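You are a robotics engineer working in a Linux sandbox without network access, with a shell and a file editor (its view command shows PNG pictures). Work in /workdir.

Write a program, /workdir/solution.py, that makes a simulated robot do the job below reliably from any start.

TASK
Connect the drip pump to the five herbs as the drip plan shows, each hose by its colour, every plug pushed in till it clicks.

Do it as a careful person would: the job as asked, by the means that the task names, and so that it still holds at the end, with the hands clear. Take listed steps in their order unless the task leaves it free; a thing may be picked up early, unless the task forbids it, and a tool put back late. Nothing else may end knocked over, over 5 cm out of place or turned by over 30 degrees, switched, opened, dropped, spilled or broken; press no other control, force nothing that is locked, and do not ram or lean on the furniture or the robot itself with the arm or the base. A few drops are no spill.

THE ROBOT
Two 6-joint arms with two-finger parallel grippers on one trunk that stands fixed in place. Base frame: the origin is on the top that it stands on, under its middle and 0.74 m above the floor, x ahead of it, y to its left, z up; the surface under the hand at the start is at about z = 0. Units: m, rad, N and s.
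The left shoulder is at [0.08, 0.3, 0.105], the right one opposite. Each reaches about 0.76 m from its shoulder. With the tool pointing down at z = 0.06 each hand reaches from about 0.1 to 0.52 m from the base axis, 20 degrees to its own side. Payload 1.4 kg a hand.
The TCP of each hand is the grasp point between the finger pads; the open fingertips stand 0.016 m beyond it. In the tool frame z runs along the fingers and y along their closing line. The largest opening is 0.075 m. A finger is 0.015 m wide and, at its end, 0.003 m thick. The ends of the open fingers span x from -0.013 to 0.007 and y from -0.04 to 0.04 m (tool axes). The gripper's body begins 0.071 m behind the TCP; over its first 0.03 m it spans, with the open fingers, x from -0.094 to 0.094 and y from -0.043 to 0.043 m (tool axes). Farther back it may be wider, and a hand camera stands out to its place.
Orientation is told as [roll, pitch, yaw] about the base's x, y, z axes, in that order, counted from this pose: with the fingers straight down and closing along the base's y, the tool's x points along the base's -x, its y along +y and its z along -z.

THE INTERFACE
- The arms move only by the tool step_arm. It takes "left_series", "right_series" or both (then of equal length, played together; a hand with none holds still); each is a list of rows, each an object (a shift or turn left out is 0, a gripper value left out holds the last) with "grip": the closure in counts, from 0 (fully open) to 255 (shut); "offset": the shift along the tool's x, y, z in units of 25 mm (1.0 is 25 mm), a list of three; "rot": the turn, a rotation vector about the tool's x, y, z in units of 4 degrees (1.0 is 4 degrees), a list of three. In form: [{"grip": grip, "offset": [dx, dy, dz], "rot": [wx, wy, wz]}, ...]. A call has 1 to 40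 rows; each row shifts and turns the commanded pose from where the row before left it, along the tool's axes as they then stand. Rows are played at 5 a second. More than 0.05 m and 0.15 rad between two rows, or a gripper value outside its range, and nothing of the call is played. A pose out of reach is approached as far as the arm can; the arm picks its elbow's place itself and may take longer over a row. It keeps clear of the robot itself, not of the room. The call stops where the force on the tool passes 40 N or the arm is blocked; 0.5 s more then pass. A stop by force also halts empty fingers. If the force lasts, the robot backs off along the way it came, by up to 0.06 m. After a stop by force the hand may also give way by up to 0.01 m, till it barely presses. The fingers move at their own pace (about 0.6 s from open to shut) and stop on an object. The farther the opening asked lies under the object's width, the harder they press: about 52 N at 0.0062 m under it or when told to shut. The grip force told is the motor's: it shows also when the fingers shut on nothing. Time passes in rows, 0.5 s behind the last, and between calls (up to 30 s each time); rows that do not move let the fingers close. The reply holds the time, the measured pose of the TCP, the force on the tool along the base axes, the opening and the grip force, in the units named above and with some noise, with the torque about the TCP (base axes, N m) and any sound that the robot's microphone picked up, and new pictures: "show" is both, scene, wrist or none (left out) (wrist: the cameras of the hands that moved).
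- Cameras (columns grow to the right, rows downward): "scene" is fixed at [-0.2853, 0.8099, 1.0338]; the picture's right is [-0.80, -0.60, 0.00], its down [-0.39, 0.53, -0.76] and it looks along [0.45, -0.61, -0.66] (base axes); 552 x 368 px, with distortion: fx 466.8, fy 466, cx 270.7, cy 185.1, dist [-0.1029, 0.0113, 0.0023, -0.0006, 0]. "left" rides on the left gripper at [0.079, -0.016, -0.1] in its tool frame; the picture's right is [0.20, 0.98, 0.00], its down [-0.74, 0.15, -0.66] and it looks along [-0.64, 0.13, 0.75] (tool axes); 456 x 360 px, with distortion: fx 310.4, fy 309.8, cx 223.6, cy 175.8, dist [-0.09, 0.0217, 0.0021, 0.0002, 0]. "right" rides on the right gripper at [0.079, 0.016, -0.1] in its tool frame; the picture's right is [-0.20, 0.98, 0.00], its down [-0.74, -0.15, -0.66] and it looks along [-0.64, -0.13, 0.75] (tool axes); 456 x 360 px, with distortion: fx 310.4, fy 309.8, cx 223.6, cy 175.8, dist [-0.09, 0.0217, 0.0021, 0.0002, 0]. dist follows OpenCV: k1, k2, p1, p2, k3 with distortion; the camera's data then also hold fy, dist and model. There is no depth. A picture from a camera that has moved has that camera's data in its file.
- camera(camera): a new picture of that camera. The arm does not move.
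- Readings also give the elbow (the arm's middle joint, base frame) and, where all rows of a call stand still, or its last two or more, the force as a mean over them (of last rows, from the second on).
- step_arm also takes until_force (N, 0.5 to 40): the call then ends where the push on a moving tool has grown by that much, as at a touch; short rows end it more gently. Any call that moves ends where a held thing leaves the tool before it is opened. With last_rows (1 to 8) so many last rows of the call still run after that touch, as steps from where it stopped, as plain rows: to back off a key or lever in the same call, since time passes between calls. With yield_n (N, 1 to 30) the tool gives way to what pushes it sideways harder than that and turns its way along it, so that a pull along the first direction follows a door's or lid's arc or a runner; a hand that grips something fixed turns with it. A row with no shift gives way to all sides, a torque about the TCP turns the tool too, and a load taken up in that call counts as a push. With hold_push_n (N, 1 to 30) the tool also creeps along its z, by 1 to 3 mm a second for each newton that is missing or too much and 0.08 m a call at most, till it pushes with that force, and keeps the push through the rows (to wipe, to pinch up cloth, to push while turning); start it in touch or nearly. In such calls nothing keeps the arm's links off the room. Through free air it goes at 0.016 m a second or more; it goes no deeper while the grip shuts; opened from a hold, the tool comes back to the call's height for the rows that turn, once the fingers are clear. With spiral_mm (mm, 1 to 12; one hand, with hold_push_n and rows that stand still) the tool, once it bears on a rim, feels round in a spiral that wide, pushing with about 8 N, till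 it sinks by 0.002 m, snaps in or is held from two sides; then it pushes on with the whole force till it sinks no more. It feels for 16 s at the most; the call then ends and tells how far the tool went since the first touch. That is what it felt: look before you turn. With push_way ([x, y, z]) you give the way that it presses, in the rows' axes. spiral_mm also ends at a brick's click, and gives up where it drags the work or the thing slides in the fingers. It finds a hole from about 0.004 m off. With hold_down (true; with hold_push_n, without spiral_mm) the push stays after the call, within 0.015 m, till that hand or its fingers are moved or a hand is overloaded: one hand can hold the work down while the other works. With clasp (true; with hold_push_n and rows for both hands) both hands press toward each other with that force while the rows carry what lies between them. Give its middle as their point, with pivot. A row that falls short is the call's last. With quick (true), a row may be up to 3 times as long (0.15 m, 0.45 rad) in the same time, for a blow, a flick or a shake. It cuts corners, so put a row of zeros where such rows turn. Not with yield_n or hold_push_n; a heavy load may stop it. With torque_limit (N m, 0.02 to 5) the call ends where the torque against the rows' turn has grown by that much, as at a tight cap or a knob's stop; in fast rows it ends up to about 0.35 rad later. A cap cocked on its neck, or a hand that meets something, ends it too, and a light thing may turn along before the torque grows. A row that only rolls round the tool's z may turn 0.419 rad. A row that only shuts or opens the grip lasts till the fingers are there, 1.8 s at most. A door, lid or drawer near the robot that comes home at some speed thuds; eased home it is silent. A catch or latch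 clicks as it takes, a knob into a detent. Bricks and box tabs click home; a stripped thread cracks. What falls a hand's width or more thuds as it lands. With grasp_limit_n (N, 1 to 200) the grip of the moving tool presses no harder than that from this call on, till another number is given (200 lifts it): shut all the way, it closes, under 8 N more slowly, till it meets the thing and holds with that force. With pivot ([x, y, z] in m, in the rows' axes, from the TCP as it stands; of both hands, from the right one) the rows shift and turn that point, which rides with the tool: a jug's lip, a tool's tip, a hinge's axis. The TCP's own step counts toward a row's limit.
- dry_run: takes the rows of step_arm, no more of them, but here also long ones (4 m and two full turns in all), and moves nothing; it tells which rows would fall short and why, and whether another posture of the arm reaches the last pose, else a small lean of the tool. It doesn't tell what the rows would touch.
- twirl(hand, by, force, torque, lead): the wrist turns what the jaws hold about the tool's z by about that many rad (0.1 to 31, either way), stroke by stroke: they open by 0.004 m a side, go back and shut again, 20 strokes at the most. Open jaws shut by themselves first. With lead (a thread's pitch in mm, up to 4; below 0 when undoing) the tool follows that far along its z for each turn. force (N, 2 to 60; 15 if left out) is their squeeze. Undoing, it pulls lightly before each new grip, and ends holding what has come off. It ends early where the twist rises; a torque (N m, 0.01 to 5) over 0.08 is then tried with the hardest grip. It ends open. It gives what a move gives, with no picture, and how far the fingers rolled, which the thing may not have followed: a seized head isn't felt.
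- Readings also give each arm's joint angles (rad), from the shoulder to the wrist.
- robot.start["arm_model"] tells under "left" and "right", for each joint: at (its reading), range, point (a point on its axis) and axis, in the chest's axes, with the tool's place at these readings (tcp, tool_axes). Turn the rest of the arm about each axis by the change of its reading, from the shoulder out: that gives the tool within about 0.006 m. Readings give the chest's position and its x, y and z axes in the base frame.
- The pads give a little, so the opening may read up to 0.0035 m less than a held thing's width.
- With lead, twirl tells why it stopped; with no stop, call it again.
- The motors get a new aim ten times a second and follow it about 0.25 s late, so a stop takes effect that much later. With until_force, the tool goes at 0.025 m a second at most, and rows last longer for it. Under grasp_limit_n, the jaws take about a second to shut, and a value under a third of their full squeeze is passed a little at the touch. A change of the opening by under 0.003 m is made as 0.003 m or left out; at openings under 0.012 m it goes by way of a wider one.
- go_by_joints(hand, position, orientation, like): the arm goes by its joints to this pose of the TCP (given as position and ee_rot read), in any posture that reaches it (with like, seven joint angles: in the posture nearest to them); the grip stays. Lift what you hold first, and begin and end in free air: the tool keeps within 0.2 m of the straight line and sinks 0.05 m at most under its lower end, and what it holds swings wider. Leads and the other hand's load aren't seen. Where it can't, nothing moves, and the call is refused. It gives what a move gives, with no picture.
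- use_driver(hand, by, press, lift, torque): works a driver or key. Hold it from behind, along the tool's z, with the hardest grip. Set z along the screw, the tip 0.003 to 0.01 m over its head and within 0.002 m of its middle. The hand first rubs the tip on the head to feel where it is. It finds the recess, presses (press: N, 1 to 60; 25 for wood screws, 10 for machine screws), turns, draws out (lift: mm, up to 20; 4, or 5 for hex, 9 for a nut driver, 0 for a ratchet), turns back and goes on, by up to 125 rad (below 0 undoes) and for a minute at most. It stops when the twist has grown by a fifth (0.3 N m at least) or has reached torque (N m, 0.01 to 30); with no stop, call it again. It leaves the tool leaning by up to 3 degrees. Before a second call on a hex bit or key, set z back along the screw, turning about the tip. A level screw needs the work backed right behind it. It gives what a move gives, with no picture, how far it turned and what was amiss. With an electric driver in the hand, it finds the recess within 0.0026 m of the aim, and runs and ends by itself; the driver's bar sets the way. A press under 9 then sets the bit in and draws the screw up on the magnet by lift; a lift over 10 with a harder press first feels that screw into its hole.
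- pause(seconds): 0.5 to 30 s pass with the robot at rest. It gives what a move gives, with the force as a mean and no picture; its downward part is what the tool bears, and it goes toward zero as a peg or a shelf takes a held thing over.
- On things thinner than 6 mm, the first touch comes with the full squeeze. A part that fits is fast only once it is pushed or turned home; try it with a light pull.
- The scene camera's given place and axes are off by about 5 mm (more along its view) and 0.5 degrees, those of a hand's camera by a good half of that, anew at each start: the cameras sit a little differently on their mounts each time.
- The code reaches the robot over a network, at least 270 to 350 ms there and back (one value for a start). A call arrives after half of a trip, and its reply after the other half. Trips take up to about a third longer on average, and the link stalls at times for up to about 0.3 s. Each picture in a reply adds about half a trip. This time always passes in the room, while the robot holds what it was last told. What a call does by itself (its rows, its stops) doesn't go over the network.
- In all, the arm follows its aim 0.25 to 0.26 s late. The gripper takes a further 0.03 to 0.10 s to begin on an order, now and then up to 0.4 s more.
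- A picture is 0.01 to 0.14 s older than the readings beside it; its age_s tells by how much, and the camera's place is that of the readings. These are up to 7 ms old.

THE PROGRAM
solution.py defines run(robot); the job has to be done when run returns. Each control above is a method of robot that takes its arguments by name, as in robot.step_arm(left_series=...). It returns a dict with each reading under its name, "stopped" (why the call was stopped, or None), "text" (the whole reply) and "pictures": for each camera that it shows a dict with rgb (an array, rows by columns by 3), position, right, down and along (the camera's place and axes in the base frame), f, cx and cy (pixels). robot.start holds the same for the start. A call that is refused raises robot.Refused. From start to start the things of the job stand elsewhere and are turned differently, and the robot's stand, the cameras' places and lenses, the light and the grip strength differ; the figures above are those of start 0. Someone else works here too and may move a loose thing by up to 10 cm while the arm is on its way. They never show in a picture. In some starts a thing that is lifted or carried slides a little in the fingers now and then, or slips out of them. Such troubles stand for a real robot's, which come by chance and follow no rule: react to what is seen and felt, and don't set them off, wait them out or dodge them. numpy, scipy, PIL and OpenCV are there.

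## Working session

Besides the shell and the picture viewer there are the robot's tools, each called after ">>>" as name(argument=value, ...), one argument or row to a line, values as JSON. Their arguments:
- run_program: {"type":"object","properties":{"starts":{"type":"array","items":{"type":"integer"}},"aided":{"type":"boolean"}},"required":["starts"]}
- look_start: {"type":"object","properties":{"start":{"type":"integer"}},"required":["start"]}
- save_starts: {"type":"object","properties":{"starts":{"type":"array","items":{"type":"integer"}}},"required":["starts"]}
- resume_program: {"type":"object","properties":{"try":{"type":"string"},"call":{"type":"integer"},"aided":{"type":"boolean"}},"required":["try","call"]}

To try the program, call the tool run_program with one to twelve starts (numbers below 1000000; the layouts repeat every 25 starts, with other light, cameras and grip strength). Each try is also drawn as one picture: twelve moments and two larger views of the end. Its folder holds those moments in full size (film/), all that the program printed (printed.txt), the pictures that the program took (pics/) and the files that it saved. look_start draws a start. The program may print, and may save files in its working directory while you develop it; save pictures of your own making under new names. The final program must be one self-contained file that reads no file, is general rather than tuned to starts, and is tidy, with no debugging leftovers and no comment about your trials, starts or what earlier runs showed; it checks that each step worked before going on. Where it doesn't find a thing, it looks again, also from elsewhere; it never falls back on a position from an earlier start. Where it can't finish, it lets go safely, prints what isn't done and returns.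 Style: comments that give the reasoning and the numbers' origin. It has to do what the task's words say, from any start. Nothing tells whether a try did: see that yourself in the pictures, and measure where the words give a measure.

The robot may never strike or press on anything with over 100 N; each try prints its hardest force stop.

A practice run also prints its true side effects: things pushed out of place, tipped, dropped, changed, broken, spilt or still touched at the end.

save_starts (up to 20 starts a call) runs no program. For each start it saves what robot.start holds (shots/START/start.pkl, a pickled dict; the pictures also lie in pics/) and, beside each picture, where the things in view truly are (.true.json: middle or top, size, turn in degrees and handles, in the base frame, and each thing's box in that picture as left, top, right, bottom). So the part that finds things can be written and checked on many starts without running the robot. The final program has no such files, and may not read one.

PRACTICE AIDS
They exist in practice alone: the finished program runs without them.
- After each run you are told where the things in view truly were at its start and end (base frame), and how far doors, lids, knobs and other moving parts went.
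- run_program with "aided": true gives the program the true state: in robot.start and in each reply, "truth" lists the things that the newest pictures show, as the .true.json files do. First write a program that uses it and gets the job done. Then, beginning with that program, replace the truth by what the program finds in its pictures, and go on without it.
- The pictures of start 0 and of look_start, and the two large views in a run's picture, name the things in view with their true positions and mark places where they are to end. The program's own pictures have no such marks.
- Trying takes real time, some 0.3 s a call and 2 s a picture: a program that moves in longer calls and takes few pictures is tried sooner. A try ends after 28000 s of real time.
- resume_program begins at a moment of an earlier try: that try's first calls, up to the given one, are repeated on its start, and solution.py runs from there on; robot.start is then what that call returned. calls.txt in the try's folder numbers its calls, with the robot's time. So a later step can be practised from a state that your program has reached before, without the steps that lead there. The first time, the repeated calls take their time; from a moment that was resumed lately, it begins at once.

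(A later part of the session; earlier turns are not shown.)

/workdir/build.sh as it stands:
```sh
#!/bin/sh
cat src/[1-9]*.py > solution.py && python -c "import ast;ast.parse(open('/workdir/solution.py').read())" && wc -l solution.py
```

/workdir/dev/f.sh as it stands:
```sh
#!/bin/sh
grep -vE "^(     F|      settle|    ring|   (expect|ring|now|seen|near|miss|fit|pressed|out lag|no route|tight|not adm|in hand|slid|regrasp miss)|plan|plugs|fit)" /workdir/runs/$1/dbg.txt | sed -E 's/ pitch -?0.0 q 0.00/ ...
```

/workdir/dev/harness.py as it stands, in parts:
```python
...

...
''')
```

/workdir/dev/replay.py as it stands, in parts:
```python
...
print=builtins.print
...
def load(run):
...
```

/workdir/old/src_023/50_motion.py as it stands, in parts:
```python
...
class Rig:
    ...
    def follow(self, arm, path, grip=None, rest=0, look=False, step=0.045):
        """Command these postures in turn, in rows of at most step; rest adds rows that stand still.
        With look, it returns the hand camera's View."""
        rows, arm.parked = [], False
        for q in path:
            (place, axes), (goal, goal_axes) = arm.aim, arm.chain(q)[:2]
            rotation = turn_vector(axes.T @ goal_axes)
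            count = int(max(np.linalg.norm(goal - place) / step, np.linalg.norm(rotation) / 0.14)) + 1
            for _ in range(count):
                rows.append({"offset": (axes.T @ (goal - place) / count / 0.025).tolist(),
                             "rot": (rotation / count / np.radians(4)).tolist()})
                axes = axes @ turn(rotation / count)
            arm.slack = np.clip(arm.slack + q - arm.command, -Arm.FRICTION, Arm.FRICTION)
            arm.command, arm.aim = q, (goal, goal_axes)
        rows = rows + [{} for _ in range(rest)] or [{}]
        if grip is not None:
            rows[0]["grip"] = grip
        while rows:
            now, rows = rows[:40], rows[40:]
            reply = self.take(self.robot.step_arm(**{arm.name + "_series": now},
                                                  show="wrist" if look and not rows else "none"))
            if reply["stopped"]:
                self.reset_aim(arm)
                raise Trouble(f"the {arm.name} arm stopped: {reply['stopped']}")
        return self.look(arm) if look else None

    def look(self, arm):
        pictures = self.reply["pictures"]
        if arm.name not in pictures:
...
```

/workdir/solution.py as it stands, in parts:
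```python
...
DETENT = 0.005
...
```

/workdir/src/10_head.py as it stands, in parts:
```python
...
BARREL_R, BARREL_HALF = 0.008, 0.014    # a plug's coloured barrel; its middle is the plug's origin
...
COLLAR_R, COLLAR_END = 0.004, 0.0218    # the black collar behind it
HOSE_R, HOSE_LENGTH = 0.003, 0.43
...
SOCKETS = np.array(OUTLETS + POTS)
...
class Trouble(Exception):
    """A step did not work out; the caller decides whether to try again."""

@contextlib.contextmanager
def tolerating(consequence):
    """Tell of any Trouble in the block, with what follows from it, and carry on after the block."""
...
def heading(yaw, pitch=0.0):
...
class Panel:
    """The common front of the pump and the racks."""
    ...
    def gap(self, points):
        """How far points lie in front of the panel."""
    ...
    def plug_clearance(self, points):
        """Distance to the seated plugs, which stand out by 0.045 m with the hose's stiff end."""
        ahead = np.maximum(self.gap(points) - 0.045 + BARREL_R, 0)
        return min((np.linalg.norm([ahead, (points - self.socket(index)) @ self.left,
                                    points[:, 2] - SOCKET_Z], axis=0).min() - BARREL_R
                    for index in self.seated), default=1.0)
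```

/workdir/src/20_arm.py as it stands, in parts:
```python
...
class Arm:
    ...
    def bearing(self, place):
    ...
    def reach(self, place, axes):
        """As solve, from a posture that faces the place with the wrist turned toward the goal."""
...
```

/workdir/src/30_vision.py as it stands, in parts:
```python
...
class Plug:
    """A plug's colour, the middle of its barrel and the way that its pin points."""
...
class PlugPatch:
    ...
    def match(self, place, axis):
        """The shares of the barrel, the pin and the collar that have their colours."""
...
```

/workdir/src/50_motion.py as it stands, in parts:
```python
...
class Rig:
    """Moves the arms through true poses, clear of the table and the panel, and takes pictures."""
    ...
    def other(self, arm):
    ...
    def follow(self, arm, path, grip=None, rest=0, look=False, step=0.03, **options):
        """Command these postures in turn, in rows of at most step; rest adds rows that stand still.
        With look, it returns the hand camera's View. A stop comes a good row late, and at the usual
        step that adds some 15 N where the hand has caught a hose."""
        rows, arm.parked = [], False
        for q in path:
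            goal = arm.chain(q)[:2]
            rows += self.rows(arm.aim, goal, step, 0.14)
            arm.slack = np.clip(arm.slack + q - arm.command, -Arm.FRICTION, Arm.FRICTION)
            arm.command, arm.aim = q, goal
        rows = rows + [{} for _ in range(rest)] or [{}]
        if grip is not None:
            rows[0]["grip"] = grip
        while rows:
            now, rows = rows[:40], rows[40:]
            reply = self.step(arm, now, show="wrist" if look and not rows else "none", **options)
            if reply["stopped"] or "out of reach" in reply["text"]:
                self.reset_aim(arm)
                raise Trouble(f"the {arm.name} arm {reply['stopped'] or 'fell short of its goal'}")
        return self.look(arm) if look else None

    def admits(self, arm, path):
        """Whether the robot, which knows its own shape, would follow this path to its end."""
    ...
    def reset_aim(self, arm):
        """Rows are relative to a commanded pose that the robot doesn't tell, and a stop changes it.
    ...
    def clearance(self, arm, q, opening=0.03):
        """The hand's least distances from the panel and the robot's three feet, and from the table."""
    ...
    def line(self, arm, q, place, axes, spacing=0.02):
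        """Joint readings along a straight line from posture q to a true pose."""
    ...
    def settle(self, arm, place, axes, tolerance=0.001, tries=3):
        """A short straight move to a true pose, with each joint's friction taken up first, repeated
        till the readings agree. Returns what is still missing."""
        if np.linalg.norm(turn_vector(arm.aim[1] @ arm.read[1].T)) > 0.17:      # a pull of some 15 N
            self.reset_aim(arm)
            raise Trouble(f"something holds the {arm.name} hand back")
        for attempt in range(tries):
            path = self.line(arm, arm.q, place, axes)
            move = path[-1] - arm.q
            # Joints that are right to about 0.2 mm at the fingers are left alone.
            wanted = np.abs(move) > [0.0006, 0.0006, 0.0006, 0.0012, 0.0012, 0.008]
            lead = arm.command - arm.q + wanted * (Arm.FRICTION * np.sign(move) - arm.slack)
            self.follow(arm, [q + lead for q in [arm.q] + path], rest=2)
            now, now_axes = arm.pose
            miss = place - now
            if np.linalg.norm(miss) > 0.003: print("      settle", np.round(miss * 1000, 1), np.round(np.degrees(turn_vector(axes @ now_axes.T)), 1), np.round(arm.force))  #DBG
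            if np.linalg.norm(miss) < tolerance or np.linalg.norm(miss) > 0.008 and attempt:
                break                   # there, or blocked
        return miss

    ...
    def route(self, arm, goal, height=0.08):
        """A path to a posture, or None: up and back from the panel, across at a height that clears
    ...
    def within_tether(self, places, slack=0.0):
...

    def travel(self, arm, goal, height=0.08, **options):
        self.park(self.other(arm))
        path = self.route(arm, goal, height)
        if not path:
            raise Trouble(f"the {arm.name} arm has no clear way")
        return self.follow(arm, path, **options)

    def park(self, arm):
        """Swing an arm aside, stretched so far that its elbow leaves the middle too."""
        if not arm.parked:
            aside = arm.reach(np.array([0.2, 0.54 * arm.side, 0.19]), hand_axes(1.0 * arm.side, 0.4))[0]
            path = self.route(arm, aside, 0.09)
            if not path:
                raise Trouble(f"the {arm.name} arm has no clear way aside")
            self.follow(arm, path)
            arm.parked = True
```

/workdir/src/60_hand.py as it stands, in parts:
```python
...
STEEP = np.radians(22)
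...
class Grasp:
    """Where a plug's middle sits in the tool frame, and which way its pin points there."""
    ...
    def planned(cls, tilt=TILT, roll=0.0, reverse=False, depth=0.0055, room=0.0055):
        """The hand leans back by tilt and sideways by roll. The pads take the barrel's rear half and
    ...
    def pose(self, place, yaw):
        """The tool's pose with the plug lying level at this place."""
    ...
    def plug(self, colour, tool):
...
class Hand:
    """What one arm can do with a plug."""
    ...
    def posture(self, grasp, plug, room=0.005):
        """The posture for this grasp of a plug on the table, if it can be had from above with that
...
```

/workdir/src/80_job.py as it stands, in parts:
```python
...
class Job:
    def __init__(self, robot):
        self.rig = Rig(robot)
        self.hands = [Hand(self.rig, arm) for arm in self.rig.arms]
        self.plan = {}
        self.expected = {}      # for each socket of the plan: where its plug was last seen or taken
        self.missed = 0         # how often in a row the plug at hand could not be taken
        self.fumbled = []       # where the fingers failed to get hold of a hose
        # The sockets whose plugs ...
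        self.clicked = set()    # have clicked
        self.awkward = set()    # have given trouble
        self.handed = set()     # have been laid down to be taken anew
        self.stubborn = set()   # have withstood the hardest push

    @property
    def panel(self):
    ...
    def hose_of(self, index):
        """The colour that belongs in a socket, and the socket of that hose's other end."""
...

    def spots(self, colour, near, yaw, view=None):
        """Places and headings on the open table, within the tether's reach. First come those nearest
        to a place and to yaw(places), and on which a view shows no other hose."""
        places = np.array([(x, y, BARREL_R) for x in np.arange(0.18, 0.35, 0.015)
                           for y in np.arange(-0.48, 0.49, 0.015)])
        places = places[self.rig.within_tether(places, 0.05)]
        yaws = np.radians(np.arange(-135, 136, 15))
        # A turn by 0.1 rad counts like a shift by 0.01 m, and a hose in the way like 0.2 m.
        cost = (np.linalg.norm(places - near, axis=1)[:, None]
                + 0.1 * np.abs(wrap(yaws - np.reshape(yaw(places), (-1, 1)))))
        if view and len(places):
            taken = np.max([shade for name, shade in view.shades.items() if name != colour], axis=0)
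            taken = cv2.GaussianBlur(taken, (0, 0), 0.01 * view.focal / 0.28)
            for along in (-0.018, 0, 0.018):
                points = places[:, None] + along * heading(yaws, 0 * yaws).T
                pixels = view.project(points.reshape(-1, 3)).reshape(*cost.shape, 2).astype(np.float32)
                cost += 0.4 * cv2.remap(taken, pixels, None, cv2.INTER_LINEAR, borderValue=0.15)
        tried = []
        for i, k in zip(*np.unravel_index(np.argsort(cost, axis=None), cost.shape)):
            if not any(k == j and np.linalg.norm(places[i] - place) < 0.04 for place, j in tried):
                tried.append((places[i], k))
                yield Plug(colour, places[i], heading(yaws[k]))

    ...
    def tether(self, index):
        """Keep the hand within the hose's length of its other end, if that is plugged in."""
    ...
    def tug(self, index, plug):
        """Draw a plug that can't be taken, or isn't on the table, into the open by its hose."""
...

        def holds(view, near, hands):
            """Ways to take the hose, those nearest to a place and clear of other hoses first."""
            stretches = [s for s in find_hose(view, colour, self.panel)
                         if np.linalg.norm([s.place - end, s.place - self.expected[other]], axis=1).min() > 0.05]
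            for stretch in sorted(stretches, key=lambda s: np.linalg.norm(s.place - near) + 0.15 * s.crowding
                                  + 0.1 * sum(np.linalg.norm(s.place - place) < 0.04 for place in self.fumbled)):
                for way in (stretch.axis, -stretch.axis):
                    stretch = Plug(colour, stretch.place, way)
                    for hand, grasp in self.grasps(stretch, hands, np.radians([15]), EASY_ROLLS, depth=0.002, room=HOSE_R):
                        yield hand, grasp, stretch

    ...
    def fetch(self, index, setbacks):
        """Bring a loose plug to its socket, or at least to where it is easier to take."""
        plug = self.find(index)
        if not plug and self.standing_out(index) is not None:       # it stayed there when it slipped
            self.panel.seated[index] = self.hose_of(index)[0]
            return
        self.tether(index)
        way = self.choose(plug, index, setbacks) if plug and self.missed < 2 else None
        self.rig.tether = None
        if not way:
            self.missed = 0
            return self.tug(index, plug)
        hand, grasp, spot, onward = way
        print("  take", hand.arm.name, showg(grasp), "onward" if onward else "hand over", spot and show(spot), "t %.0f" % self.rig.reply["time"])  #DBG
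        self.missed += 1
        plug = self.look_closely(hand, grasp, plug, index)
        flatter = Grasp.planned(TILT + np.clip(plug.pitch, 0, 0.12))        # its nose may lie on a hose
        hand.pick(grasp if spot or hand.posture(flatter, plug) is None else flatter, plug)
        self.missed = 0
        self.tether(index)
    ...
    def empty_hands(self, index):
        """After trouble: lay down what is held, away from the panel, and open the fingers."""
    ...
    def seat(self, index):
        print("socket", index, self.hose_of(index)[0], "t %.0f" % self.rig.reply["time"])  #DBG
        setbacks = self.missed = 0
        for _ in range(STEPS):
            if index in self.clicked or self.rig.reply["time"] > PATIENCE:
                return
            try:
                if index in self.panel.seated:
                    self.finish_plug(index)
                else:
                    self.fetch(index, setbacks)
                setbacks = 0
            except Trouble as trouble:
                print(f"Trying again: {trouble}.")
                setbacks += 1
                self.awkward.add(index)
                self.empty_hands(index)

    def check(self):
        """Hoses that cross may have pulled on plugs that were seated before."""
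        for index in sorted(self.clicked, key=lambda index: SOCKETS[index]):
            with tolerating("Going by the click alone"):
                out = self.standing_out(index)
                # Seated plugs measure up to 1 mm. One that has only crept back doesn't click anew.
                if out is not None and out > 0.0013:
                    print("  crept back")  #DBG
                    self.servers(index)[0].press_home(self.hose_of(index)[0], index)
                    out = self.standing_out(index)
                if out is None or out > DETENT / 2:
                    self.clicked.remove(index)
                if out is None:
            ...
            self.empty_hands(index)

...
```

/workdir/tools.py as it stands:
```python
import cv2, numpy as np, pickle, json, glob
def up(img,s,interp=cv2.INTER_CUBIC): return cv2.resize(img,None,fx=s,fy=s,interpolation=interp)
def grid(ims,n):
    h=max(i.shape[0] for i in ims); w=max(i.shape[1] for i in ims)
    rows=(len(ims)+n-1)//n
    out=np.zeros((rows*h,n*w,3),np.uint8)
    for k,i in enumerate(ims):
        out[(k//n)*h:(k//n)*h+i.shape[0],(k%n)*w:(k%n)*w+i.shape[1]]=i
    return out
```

```bash
cd /workdir && python3 dev/trace.py 032_start105 404 418 200 | cut -c1-260; python3 dev/trace.py 032_start120 718 730 100 | cut -c1-200;  python3 dev/trace.py 032_start118 618 630 100 | cut -c1-200
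```

```text
145 t406 put     r [381  -4  55] q[0.9  0.26 1.91 0.31 2.11 0.68] lag 9mm 2d g14 F[-1  1  2] 
146 t408 put     r [349   6  59] q[0.96 0.23 1.92 0.39 2.11 0.8 ] lag 30mm 8d g14 F[3 4 3] 
147 t410 put     r [355  10  40] q[0.96 0.27 1.96 0.29 2.11 0.8 ] lag 36mm 9d g14 F[2 1 5] 
148 t412 put     r [348   0  33] q[0.96 0.27 1.96 0.34 2.11 0.78] lag 23mm 6d g23 F[2 4 3] 
149 t414 away    r [326   0  71] q[1.01 0.18 1.92 0.5  2.12 0.83] lag 4mm 1d g22 F[0 0 0] stopped in row 4 (right hand): the held thing left the tool; the commanded pose is now the measured one
150 t415 away    
151 t418 find    r [285 -45 151] q[0.87 0.22 1.46 1.21 1.67 0.31] lag 3mm 1d g74 F[-3 -4 -3] 
268 t718 shut    l [176 265  27] q[ 0.11 -0.66  2.67  1.07  1.7   1.79] lag 5mm 2d g16 F[-4  3 18] 
269 t720 back    l [182 242  30] q[ 0.33 -0.61  2.64  1.07  1.71  2.  ] lag 7mm 2d g16 F[-2  3 -2] 
270 t724 put     l [204 369  47] q[-0.39 -0.6   2.57  0.87  1.86  0.95] lag 4mm 1d g16 F[ 0 -2  1] 
271 t726 put     l [206 370  26] q[-0.39 -0.57  2.64  0.76  1.87  0.95] lag 3mm 1d g16 F[-2 -1 15] 
272 t727 flat    l [205 370  25] q[-0.38 -0.57  2.65  0.75  1.88  0.95] lag 10mm 1d g16 F[ 0 -1 14] stopped in row 4 (left hand): the force on the tool passed its limit at 51 N (the readings are from 
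273 t728 flat    l [206 370  26] q[-0.38 -0.58  2.64  0.75  1.88  0.94] lag 2mm 0d g16 F[-2 -1  8] 
202 t620 near    l [252 182  36] q[ 0.45 -0.19  2.35  0.78  1.19 -1.17] lag 5mm 1d g23 F[0 1 3] 
203 t621 near    l [254 179  38] q[ 0.45 -0.19  2.35  0.77  1.18 -1.17] lag 5mm 1d g23 F[-1  0 -2] 
204 t623 down    l [254 179  34] q[ 0.46 -0.19  2.36  0.76  1.18 -1.17] lag 3mm 0d g23 F[-3  4 17] 
205 t625 down    l [251 180  30] q[ 0.46 -0.18  2.38  0.74  1.18 -1.16] lag 8mm 1d g23 F[ 0  5 38] 
206 t626 down    l [254 178  34] q[ 0.45 -0.19  2.37  0.75  1.18 -1.16] lag 13mm 1d g23 F[-2  3 19] stopped in row 1 (left hand): the force on the tool passed its limit at 41 N (the readings are from 
207 t627 down    l [255 178  36] q[ 0.45 -0.2   2.36  0.75  1.17 -1.16] lag 1mm 0d g23 F[1 1 6] 
```

```bash
cd /workdir && cat > tmp/wind.py <<'EOF'
import glob, re, sys, numpy as np
S=np.array([0.08,0.04,0,-0.04,-0.08,0.38,0.28,0.18,-0.18,-0.28,-0.38])
plan=dict(blue=(0,5), yellow=(1,8), red=(2,6), white=(3,7), green=(4,9))
def depthin(sides,along,gap):
    half=abs(sides[0]-sides[1])/2; depth=np.sqrt(2*(0.95*0.43/np.pi)**2-half**2)
    return np.min(np.hypot((along-sides.mean())/half,np.maximum(gap-0.035,0)/depth))
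res=[]
for f in sorted(sum((glob.glob('runs/%s_*/dbg.txt'%n) for n in sys.argv[1:]),[])):
    seated=set(); cur=None; idx=None
    for l in open(f).read().splitlines():
        m=re.match(r'fit \[.*?\] \[\s*(\S+)\s+(\S+)',l)
        if m: px,py=float(m[1]),float(m[2])
        m=re.match(r'socket (\d+) (\w+)',l)
        if m:
            if idx is not None: seated.add(idx)
            idx=int(m[1]); col=m[2]; cur=None
        m=re.match(r'  found \w+ \[\s*(\S+)\s+(\S+)\s+\S+\] yaw (\S+)',l)
        if m and idx is not None and cur is None and idx not in seated:
            p=np.array([float(m[1]),float(m[2])])/1000; yaw=np.radians(float(m[3])); ax=np.array([np.cos(yaw),np.sin(yaw)])
            o=sum(plan[col])-idx
            e=np.array([px-0.06,py+S[o]]) if o in seated else p-0.47*ax
            b=p-0.08*ax; path=np.r_[np.linspace(p,b,5),np.linspace(b,e,20)]
            if o in seated: path=path[:12]
            al=path[:,1]-py; gap=px-path[:,0]; best=9
            for ends in plan.values():
                if all(i in seated for i in ends):
                    sides=S[list(ends)]
                    if any((al[0]-s)*(e[1]-py-s)<0 and (al[0]-s)*(S[idx]-s)<0 for s in sides): best=min(best,depthin(sides,al,gap))
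            cur=dict(f=f[5:17],idx=idx,r=best,tr=0,p=np.round([gap[0]*1000,al[0]*1000,np.degrees(yaw)])); res.append(cur)
        if cur and l.startswith('Trying') and 'clear way' not in l: cur['tr']+=1
r=np.array([x['r'] for x in res]); tr=np.array([x['tr'] for x in res])
for a,b in zip([0,.8,.9,1,1.1,1.2,1.4,8],[.8,.9,1,1.1,1.2,1.4,8,10]):
    m=(r>=a)&(r<b); print(a,b,m.sum(),(tr[m]>0).sum(),tr[m].sum())
for x in sorted(res,key=lambda x:x['r']):
    if x['r']<1.1: print(x['f'],x['idx'],round(x['r'],2),x['tr'],x['p'])
EOF
python3 tmp/wind.py 030 031 032
python3 - <<'EOF'
import os; os.chdir('/workdir')
exec(open('dev/replay.py').read())
import builtins; print=builtins.print
start, log = pickle.load(open('runs/032_start109/log.pkl','rb'))
class R: pass
r=R(); r.start=start
rig=Rig(r); 
for a,c in zip(rig.arms,log[100]['cals']): a.calibration=c
rig.panel=Panel(*log[100]['panel']); h=Hand(rig,rig.arms[1]); arm=h.arm
g=Grasp.planned(STEEP/3,np.radians(-12),depth=0.003)
for p,y in (([.269,-.187,.008],-95),([.277,-.186,.008],-96)):
    pl=Plug('green',np.array(p),heading(np.radians(y))); q,m=arm.reach(*g.pose(pl.place,pl.yaw)); print(np.round(q,2),m,h.posture(g,pl), h.posture(g,pl,0.0))
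EOF
```

```text
0 0.8 17 6 30
0.8 0.9 14 8 14
0.9 1 8 7 12
1 1.1 7 0 0
1.1 1.2 8 1 1
1.2 1.4 26 2 3
1.4 8 46 0 0
8 10 229 23 40
031_start121 3 0.21 0 [  36. -159.  -46.]
030_start77/ 2 0.32 8 [ 27. -77. -35.]
032_start112 8 0.47 0 [ 137. -300. -104.]
030_start96/ 3 0.52 0 [  52. -130.  -38.]
032_start115 3 0.57 0 [ 122. -190.  -76.]
032_start120 0 0.59 0 [119. -12. -89.]
030_start94/ 7 0.59 0 [ 82. 316.  82.]
031_start119 7 0.61 0 [ 91. 299.  84.]
032_start105 4 0.65 2 [86. 72. 59.]
031_start104 0 0.67 0 [131. -12. -87.]
032_start101 0 0.67 0 [119.  -1. -80.]
032_start110 4 0.72 6 [100.  75.  61.]
030_start90/ 4 0.74 1 [113.  92.  74.]
032_start115 4 0.75 6 [114.  91.  73.]
032_start118 0 0.75 0 [142. -12. -84.]
032_start118 4 0.76 0 [139.  39.  64.]
032_start103 4 0.77 7 [118.  94.  79.]
030_start98/ 2 0.8 0 [  6. 439.  51.]
030_start90/ 3 0.81 0 [ 160. -177.  -78.]
031_start119 0 0.81 2 [152.  -6. -84.]
030_start82/ 3 0.81 1 [ 146. -141.  -59.]
032_start116 4 0.82 2 [115.  75.  62.]
030_start94/ 0 0.82 0 [151.  -5. -83.]
030_start75/ 4 0.86 3 [132.  98.  83.]
031_start111 4 0.86 1 [116.  65.  48.]
032_start116 0 0.86 1 [163.  -3. -86.]
031_start107 0 0.87 0 [ 188.   -8. -102.]
030_start90/ 0 0.87 0 [172.  -4. -91.]
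031_start107 3 0.88 2 [ 142. -125.  -51.]
030_start77/ 4 0.89 0 [165.  86.  84.]
030_start79/ 4 0.9 2 [137. 100.  83.]
031_start100 4 0.92 2 [128.  71.  62.]
032_start113 4 0.93 1 [124.  63.  64.]
030_start86/ 3 0.94 1 [ 170. -147.  -64.]
030_start86/ 4 0.95 1 [129.  68.  61.]
031_start123 6 0.96 4 [ 41. 426.  55.]
032_start112 2 0.97 2 [ 68. -86. -66.]
030_start96/ 2 0.97 0 [231. -69. -94.]
031_start119 2 0.99 1 [ 156. -120.  -90.]
032_start101 2 1.02 0 [ 150. -111.  -92.]
032_start116 7 1.03 0 [152. 311.  88.]
031_start114 2 1.06 0 [ 142. -100.  -83.]
031_start119 3 1.09 0 [ 203. -179.  -90.]
030_start98/ 3 1.09 0 [ 197. -149.  -67.]
030_start94/ 3 1.1 0 [ 204. -179.  -92.]
032_start101 3 1.1 0 [ 201. -157.  -72.]
[0.34 0.15 2.1  1.17 1.61 1.9 ] 8.622515542898848e-07 [0.33640889 0.15425083 2.10430021 1.16516063 1.60760223 1.90228651] [0.33640889 0.15425083 2.10430021 1.16516063 1.60760223 1.90228651]
[0.33 0.18 2.07 1.17 1.61 1.91] 8.408584435836186e-07 None None
```

```bash
cd /workdir && python3 - <<'EOF'
def sub(path, old, new, n=1):
    s = open(path).read()
    assert s.count(old) == n, (path, old, s.count(old))
    open(path, "w").write(s.replace(old, new))

sub("src/10_head.py", '''                    for index in self.seated), default=1.0)

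''', '''                    for index in self.seated), default=1.0)

    def loops_round(self, points, margin=0.0):
        """The sockets of those connected hoses that hang round any of the points. Such a hose lies
        like half an ellipse from its plugs' collars on; its droop takes a twentieth of its length."""
        along = (points - self.middle) @ self.left
        ahead = np.maximum(self.gap(points) - BARREL_HALF - COLLAR_END, 0)
        sockets = []
        for one, two in itertools.combinations(self.seated, 2):
            middle, half = (SOCKETS[one] + SOCKETS[two]) / 2, abs(SOCKETS[one] - SOCKETS[two]) / 2
            depth = np.sqrt(max(2 * (0.95 * HOSE_LENGTH / np.pi) ** 2 - half ** 2, 1e-4))
            if (self.seated[one] == self.seated[two]
                    and np.hypot((along - middle) / (half + margin), ahead / (depth + margin)).min() < 1):
                sockets += [one, two]
        return sockets

''')

sub("src/50_motion.py", '''    def travel(self, arm, goal, height=0.08, **options):
        self.park(self.other(arm))
        path = self.route(arm, goal, height)
        if not path:
            raise Trouble(f"the {arm.name} arm has no clear way")
        return self.follow(arm, path, **options)
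''', '''    def unfold(self, arm):
        """Move the hand by 0.05 m to wherever there is room, if possible up and away from its foot."""
        place, axes = arm.pose
        least = min(self.clearance(arm, arm.q)[0], 0.01) - 0.001
        for pitch, swing in itertools.product((0.6, 0.1), (0, 0.8, -0.8, 1.6, -1.6, np.pi)):
            path = self.line(arm, arm.q, place + 0.05 * heading(arm.bearing(place) + swing, pitch), axes)
            if min(self.clearance(arm, q)[0] for q in path) > least and self.admits(arm, path):
                print("   unfold", pitch, swing)  #DBG
                self.follow(arm, path)
                return

    def go(self, arm, goal, height, **options):
        """Take a route to a posture. Close to its own body the robot admits none till the arm unfolds."""
        for attempt in range(3):
            if attempt:
                self.unfold(arm)
            path = self.route(arm, goal, height)
            if path:
                return self.follow(arm, path, **options)
        raise Trouble(f"the {arm.name} arm has no clear way")

    def travel(self, arm, goal, height=0.08, **options):
        self.park(self.other(arm))
        return self.go(arm, goal, height, **options)
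''')
sub("src/50_motion.py", '''            path = self.route(arm, aside, 0.09)
            if not path:
                raise Trouble(f"the {arm.name} arm has no clear way aside")
            self.follow(arm, path)
''', '''            self.go(arm, aside, 0.09)
''')

sub("src/80_job.py", '''        places = places[self.rig.within_tether(places, 0.05)]
''', '''        # Within 0.17 m of its foot an arm is folded so far that it meets itself and its calibration is poor.
        feet = np.min([np.linalg.norm(places[:, :2] - arm.points[0, :2], axis=1) for arm in self.rig.arms], axis=0)
        places = places[self.rig.within_tether(places, 0.05) & (feet > 0.17)]
''')
sub("src/80_job.py", '''    def spots(self, colour, near, yaw, view=None):
''', '''    def would_wind(self, plug, index):
        """Whether a plug's hose runs under a connected one that the plug would be carried back over."""
        end, bend = self.expected[self.hose_of(index)[1]], plug.place - 0.08 * plug.axis
        hose = np.r_[np.linspace(plug.place, bend, 5), np.linspace(bend, end, 20)[:7]]
        for socket in self.panel.loops_round(hose):
            beyond, *others = ([plug.place, end, self.panel.socket(index)] - self.panel.socket(socket)) @ self.panel.left
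            if abs(beyond) > 0.02 and all(beyond * other < 0 for other in others):
                return True
        return False

    def spots(self, colour, near, yaw, view=None):
''')
sub("src/80_job.py", '''            """Ways to take the hose, those nearest to a place and clear of other hoses first."""
''', '''            """Ways to take the hose, those nearest to a place and with the fewest drawbacks first."""
''')
sub("src/80_job.py", '''            for stretch in sorted(stretches, key=lambda s: np.linalg.norm(s.place - near) + 0.15 * s.crowding
                                  + 0.1 * sum(np.linalg.norm(s.place - place) < 0.04 for place in self.fumbled)):
''', '''            for stretch in sorted(stretches, key=lambda s: np.linalg.norm(s.place - near) + drawback(s)):
''')
sub("src/80_job.py", '''        def holds(view, near, hands):
''', '''        def drawback(stretch):
            """How much farther off a stretch may lie that has no hose beside or round it, and is untried."""
            return (0.15 * stretch.crowding + 0.3 * bool(self.panel.loops_round(stretch.place[None], 0.02))
                    + 0.1 * sum(np.linalg.norm(stretch.place - place) < 0.04 for place in self.fumbled))

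        def holds(view, near, hands):
''')
sub("src/80_job.py", '''            self.panel.seated[index] = self.hose_of(index)[0]
            return
        self.tether(index)
''', '''            self.panel.seated[index] = self.hose_of(index)[0]
            return
        if plug and self.unwound < 2 and self.would_wind(plug, index):
            self.unwound += 1
            print("  would wind")  #DBG
            return self.tug(index, plug)
        self.tether(index)
''')
sub("src/80_job.py", '''        self.fumbled = []''', '''        self.unwound = 0        # how often its hose has been drawn from under another
        self.fumbled = []''')
sub("src/80_job.py", '''        setbacks = self.missed = 0
''', '''        setbacks = self.missed = self.unwound = 0
''')
EOF
./build.sh && python3 dev/harness.py 032_start109 436 'rig.arms[0].parked = True
rig.park(rig.arms[1])
print("parked", rig.arms[1].pose[0])'
```

```text
2108 solution.py
2108 solution.py
```

>>> resume_program(
  try="032_start109",
  call=436,
  aided=true,
)

```text
start 109: the program ran to its end; ended at 889 s after 10 calls; force stops 1, the hardest at 40 N; side effects: none; picture: runs/033_start109/film.png
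truly, at the start (base frame, m): blue hose middle [0.387, 0.185, 0.004]; blue plug middle [0.402, 0.419, 0.008], turned 36.0 degrees; blue plug middle [0.373, -0.049, 0.008], turned 35.0 degrees; yellow hose middle [0.176, 0.169, 0.004]; yellow plug middle [0.156, 0.403, 0.008], turned 37.0 degrees; yellow plug middle [0.196, -0.064, 0.008], turned 55.0 degrees; red hose middle [0.346, 0.0, 0.004]; red plug middle [0.336, 0.234, 0.008], turned 112.0 degrees; red plug middle [0.357, -0.234, 0.008], turned 20.0 degrees; white hose middle [0.24, -0.021, 0.004]; white plug middle [0.237, 0.214, 0.008], turned 16.0 degrees; white plug middle [0.244, -0.255, 0.008], turned 10.0 degrees; green hose middle [0.292, 0.045, 0.004]; green plug middle [0.302, 0.279, 0.008], turned 5.0 degrees; green plug middle [0.28, -0.189, 0.008], turned 9.0 degrees
truly, at the end (base frame, m): blue hose middle [0.324, 0.341, 0.034]; blue plug middle [0.419, 0.48, 0.05], turned 29.0 degrees; blue plug middle [0.417, 0.18, 0.05], turned 93.0 degrees; yellow hose middle [0.176, 0.169, 0.004]; yellow plug middle [0.156, 0.402, 0.008], turned 5.0 degrees; yellow plug middle [0.197, -0.065, 0.008], turned 6.0 degrees; red hose middle [0.32, 0.242, 0.027]; red plug middle [0.419, 0.38, 0.05], turned 90.0 degrees; red plug middle [0.419, 0.1, 0.05], turned 88.0 degrees; white hose middle [0.24, -0.021, 0.004]; white plug middle [0.24, 0.214, 0.008], turned -2.0 degrees; white plug middle [0.244, -0.255, 0.008], turned 2.0 degrees; green hose middle [0.238, -0.122, 0.006]; green plug middle [0.298, 0.105, 0.008], turned 168.0 degrees; green plug middle [0.18, -0.349, 0.008], turned -13.0 degrees
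clicked [] seated [] t 889
```

```bash
cd /workdir && head -14 runs/033_start109/dbg.txt | cut -c1-120; head -12 runs/033_start109/calls.txt; ./build.sh; awk '/^socket 0 blue/{p=1} /^socket 9/{p=0} p' runs/032_start109/dbg.txt | head -30 | grep -E "spiral|  F |regrasp" | cut -c1-150
```

```text
   not admitted 
   not admitted 
   not admitted 
   not admitted 
   unfold 0.6 0
parked [ 0.19781613 -0.53808395  0.18845579]
Not done: the blue hose has not clicked in at outlet 1.
Not done: the blue hose has not clicked in at pot 1 from the left.
Not done: the yellow hose has not clicked in at outlet 2.
Not done: the yellow hose has not clicked in at pot 4 from the left.
Not done: the red hose has not clicked in at outlet 3.
Not done: the red hose has not clicked in at pot 2 from the left.
Not done: the white hose has not clicked in at outlet 4.
Not done: the white hose has not clicked in at pot 3 from the left.
1 1.5 s step_arm
2 2.6 s go_by_joints
3 4.8 s step_arm
4 5.8 s go_by_joints
5 6.2 s dry_run
6 9.0 s step_arm
7 9.4 s dry_run
8 12.6 s step_arm
9 13.1 s dry_run
10 15.2 s step_arm
11 15.7 s dry_run
12 18.8 s step_arm
2108 solution.py
   spiral None tip [ -4.2   0.7 -15.7] twist [ 5.2 12.1 -1.1] F [-2.  0. -2.]  [ 2.5 -4.9 -8.1]
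```

```bash
cd /workdir && cat > tmp/creep.py <<'EOF'
import pickle, glob, sys, re, numpy as np
rows=[]
for d in sorted(sum((glob.glob('runs/%s_*'%n) for n in sys.argv[1:]),[])):
    start, log = pickle.load(open(d+'/log.pkl','rb'))
    hist={}
    for i,r in enumerate(log):
        if not r.get('pictures'): continue
        for t in r.get('truth',[]):
            c=t['centre']
            if t['name'].endswith('plug') and c[0]>0.411 and abs(c[2]-0.05)<0.003:
                hist.setdefault((t['name'][:-5],round(c[1]*50)/50 if abs(round(c[1]*100)%2)==0 else round(c[1],2)),[]).append((r['time'],c[0],r['tag']))
    for k,v in hist.items():
        xs=[x[1] for x in v]
        home=[j for j,x in enumerate(xs) if x>=0.4175]
        chk=[x for x in v if x[2]=='check']
        if (home and min(xs[home[0]:])<0.4175) or xs[-1]<0.4175 or (chk and chk[0][1]<0.4175):
            seq=[v[0]]+[b for a,b in zip(v,v[1:]) if a[1]!=b[1]]
            print(d[5:],k,[(int(a),b,c) for a,b,c in seq])
    rows.append((d[5:],len(hist),min(v[-1][1] for v in hist.values())))
print([r for r in rows if r[1]!=10 or r[2]<0.4175])
EOF
python3 tmp/creep.py 031 032; cat runs/03[12]_*/dbg.txt | grep "^  check" | sed -E 's/.* out (\S+) .*/\1/' | python3 -c "
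import sys,numpy as np; a=np.array([float(l) for l in sys.stdin]); print(len(a), np.percentile(a,[0,1,5,25,50,75,95,99]), np.sort(a)[-8:])"
```

```text
031_start107 ('white', -0.04) [(1080, 0.414, 'regrasp'), (1113, 0.415, 'check'), (1304, 0.416, 'regrasp'), (1320, 0.419, 'find')]
031_start123 ('red', 0.28) [(1570, 0.415, 'regrasp'), (1602, 0.417, 'check'), (1643, 0.418, 'find')]
032_start109 ('blue', 0.18) [(405, 0.419, 'find'), (474, 0.417, 'find')]
[('032_start109', 4, 0.417)]
244 [-3.5   -3.5   -2.385 -1.3   -0.55   0.2    1.185  2.4  ] [1.9 2.  2.1 2.1 2.4 2.4 2.5 3.3]
```

```bash
cd /workdir && python3 - <<'EOF'
import pickle, glob, collections
for d in sorted(glob.glob('runs/029_*')+glob.glob('runs/03[012]_*')):
    try: start, log = pickle.load(open(d+'/log.pkl','rb'))
    except Exception: continue
    out=[]; last=None; snaps=0
    for i,r in enumerate(log):
        if r['text']==last: continue
        last=r['text']
        for l in r['text'].splitlines():
            if l.startswith('heard'):
                if l.strip()=='heard: snap': snaps+=1
                else: out.append((int(r['time']),r['tag'],l[7:]))
    if out or snaps!=10: print(d[5:],snaps,out)
EOF
dev/f.sh 032_start109 | sed -n 1,28p | cut -c1-110; grep -B3 -A12 "crept" runs/03[12]_*/dbg.txt | grep -E "  check|crept|snap" | grep -B1 -A1 crept | sed -E 's/runs.(.*).dbg.txt/\1/; s/\[[^]]*\] yaw.*q / /' | cut -c1-110
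```

```text
029_start71 4 [(1966, 'push', 'pop')]
030_start77 10 [(1623, 'put', 'thud')]
030_start83 10 [(248, 'carry', 'thud')]
030_start89 9 []
031_start107 10 [(1164, 'push', 'thud')]
032_start103 10 [(478, 'put', 'thud')]
032_start109 4 [(466, 'carry', 'thud')]
032_start110 10 [(697, 'carry', 'thud')]
open 5 blue t 127
 found blue [388. 421. 8.] yaw 86 match 0.91 0.51 0.56 moved 3
 tug left blue [368. 243. 3.] yaw -94 tilt 15.0 roll 12
 gap 0.0049 to blue [210. 180. 8.] yaw -90
 found blue [249. 357. 8.] yaw 73 match 0.88 0.56 0.52 moved 75
socket 5 blue t 173
 found blue [249. 356. 8.] yaw 72 match 0.88 0.50 0.54 moved 1
 take left tilt 41.0 roll 0 onward None t 175
 spiral sank tip [8.3 1. 0.9] [ 3.9 -0.7 1.5]
socket 0 blue t 257
 found blue [335. 105. 8.] yaw -67 match 0.90 0.49 0.45 moved 47
 take left tilt 41.0 roll 0 onward None t 261
 spiral None tip [ -4.2 0.7 -15.7] [ 2.5 -4.9 -8.1]
Trying again: the blue plug sits badly in the fingers.
 found blue [332. 164. 8.] yaw -53 match 0.88 0.43 0.42 moved 20
 located blue [332. 164. 9.] yaw -51 pitch -7.2 q 0.00 [0.9 0.89 0.92] ERR [ 1. 5. -1.] pitch -3.2
 take left tilt 22.0 roll 0 onward blue [345. 270. 8.] yaw -45 t 339
 spiral stopped in row 3 (left hand): the force on the tool passed its limit at 40 N (the readings are from af
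socket 6 red t 403
 found red [303. 247. 8.] yaw 93 match 0.58 0.70 0.35 moved 21
 take left tilt 7.3 roll -12 onward red [255. 255. 8.] yaw 45 t 414
Trying again: something holds the left hand back.
 found red [307. 358. 8.] yaw 77 match 0.90 0.58 0.59 moved 69
 located red [307. 357. 9.] yaw 76 pitch -3.2 q 0.00 [0.9 0.87 0.89] ERR [-2. 5. 1.] pitch -3.2
 take left tilt 22.0 roll 0 onward red [270. 435. 8.] yaw 75 t 485
 spiral None tip [ 0.7 -3. 3.7] [ 1. -0.3 10.4]
 spiral sank tip [ 7.8 0.9 -5.5] [8.6 2.8 0.9]
socket 2 red t 579
031_start114-  check 2 red  0.63 out 1.5 share 0.94 ERR [ 1.  2. -0.] pitch -1.8
031_start114:  crept back
031_start119-  check 2 red  0.52 out 2.4 share 0.93 ERR [-0. -0.  1.] pitch -4.1
031_start119:  crept back
```

```bash
cd /workdir && python3 - <<'EOF'
def sub(path, old, new, n=1):
    s = open(path).read()
    assert s.count(old) == n, (path, old, s.count(old))
    open(path, "w").write(s.replace(old, new))

sub("src/10_head.py", '''@contextlib.contextmanager
''', '''class Snag(Trouble):
    """A hand was stopped or held back, so it may have pulled on a hose."""


@contextlib.contextmanager
''')
sub("src/50_motion.py", '''            if reply["stopped"] or "out of reach" in reply["text"]:
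                self.reset_aim(arm)
                raise Trouble(f"the {arm.name} arm {reply['stopped'] or 'fell short of its goal'}")
''', '''            if reply["stopped"]:
                self.reset_aim(arm)
                raise Snag(f"the {arm.name} arm {reply['stopped']}")
            if "out of reach" in reply["text"]:
                self.reset_aim(arm)
                raise Trouble(f"the {arm.name} arm fell short of its goal")
''')
sub("src/50_motion.py", 'raise Trouble(f"something holds', 'raise Snag(f"something holds')
sub("src/80_job.py", '''        self.stubborn = set()   # have withstood the hardest push
''', '''        self.stubborn = set()   # have withstood the hardest push
        self.strained = set()   # may have been pulled at since they clicked
''')
sub("src/80_job.py", '''                self.awkward.add(index)
                self.empty_hands(index)
''', '''                self.awkward.add(index)
                if isinstance(trouble, Snag):
                    hands = np.array([arm.pose[0] for arm in self.rig.arms])
                    self.strained |= self.clicked & {self.hose_of(index)[1], *self.panel.loops_round(hands, 0.08)}
                self.empty_hands(index)
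''')
sub("src/80_job.py", '''                # Seated plugs measure up to 1 mm. One that has only crept back doesn't click anew.
                if out is not None and out > 0.0013:
                    print("  crept back")  #DBG
''', '''                # The picture tells only to about 1 mm. A plug that has crept back doesn't click anew.
                if out is not None and (out > 0.0013 or index in self.strained):
                    print("  crept back", index in self.strained)  #DBG
                    self.strained.discard(index)
''')
sub("src/80_job.py", "if out is None or out > DETENT / 2:", "if out is None or out > 0.7 * DETENT:")
EOF
./build.sh && python3 -c "import ast;ast.parse(open('solution.py').read())" && rm -rf old/src_034 && cp -r src old/src_034
python3 - <<'EOF'
import os; os.chdir('/workdir')
exec(open('dev/replay.py').read())
import builtins; print=builtins.print
start, log = pickle.load(open('runs/032_start110/log.pkl','rb'))
class R: pass
r=R(); r.start=start
job=Job(r); job.rig.panel=Panel(*log[100]['panel']); job.plan=dict(blue=(0,5), yellow=(1,8), red=(2,6), white=(3,7), green=(4,9))
job.panel.seated={2:'red',6:'red',9:'green'}; job.expected={9:job.panel.socket(9)-0.06*job.panel.inward}
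for p,y in (([.316,.074,.008],61),([.2,.074,.008],90),([.3,-.02,.008],61)):
    print(job.would_wind(Plug('green',np.array(p),heading(np.radians(y))),4))
EOF
```

```text
2120 solution.py
True
False
False
```

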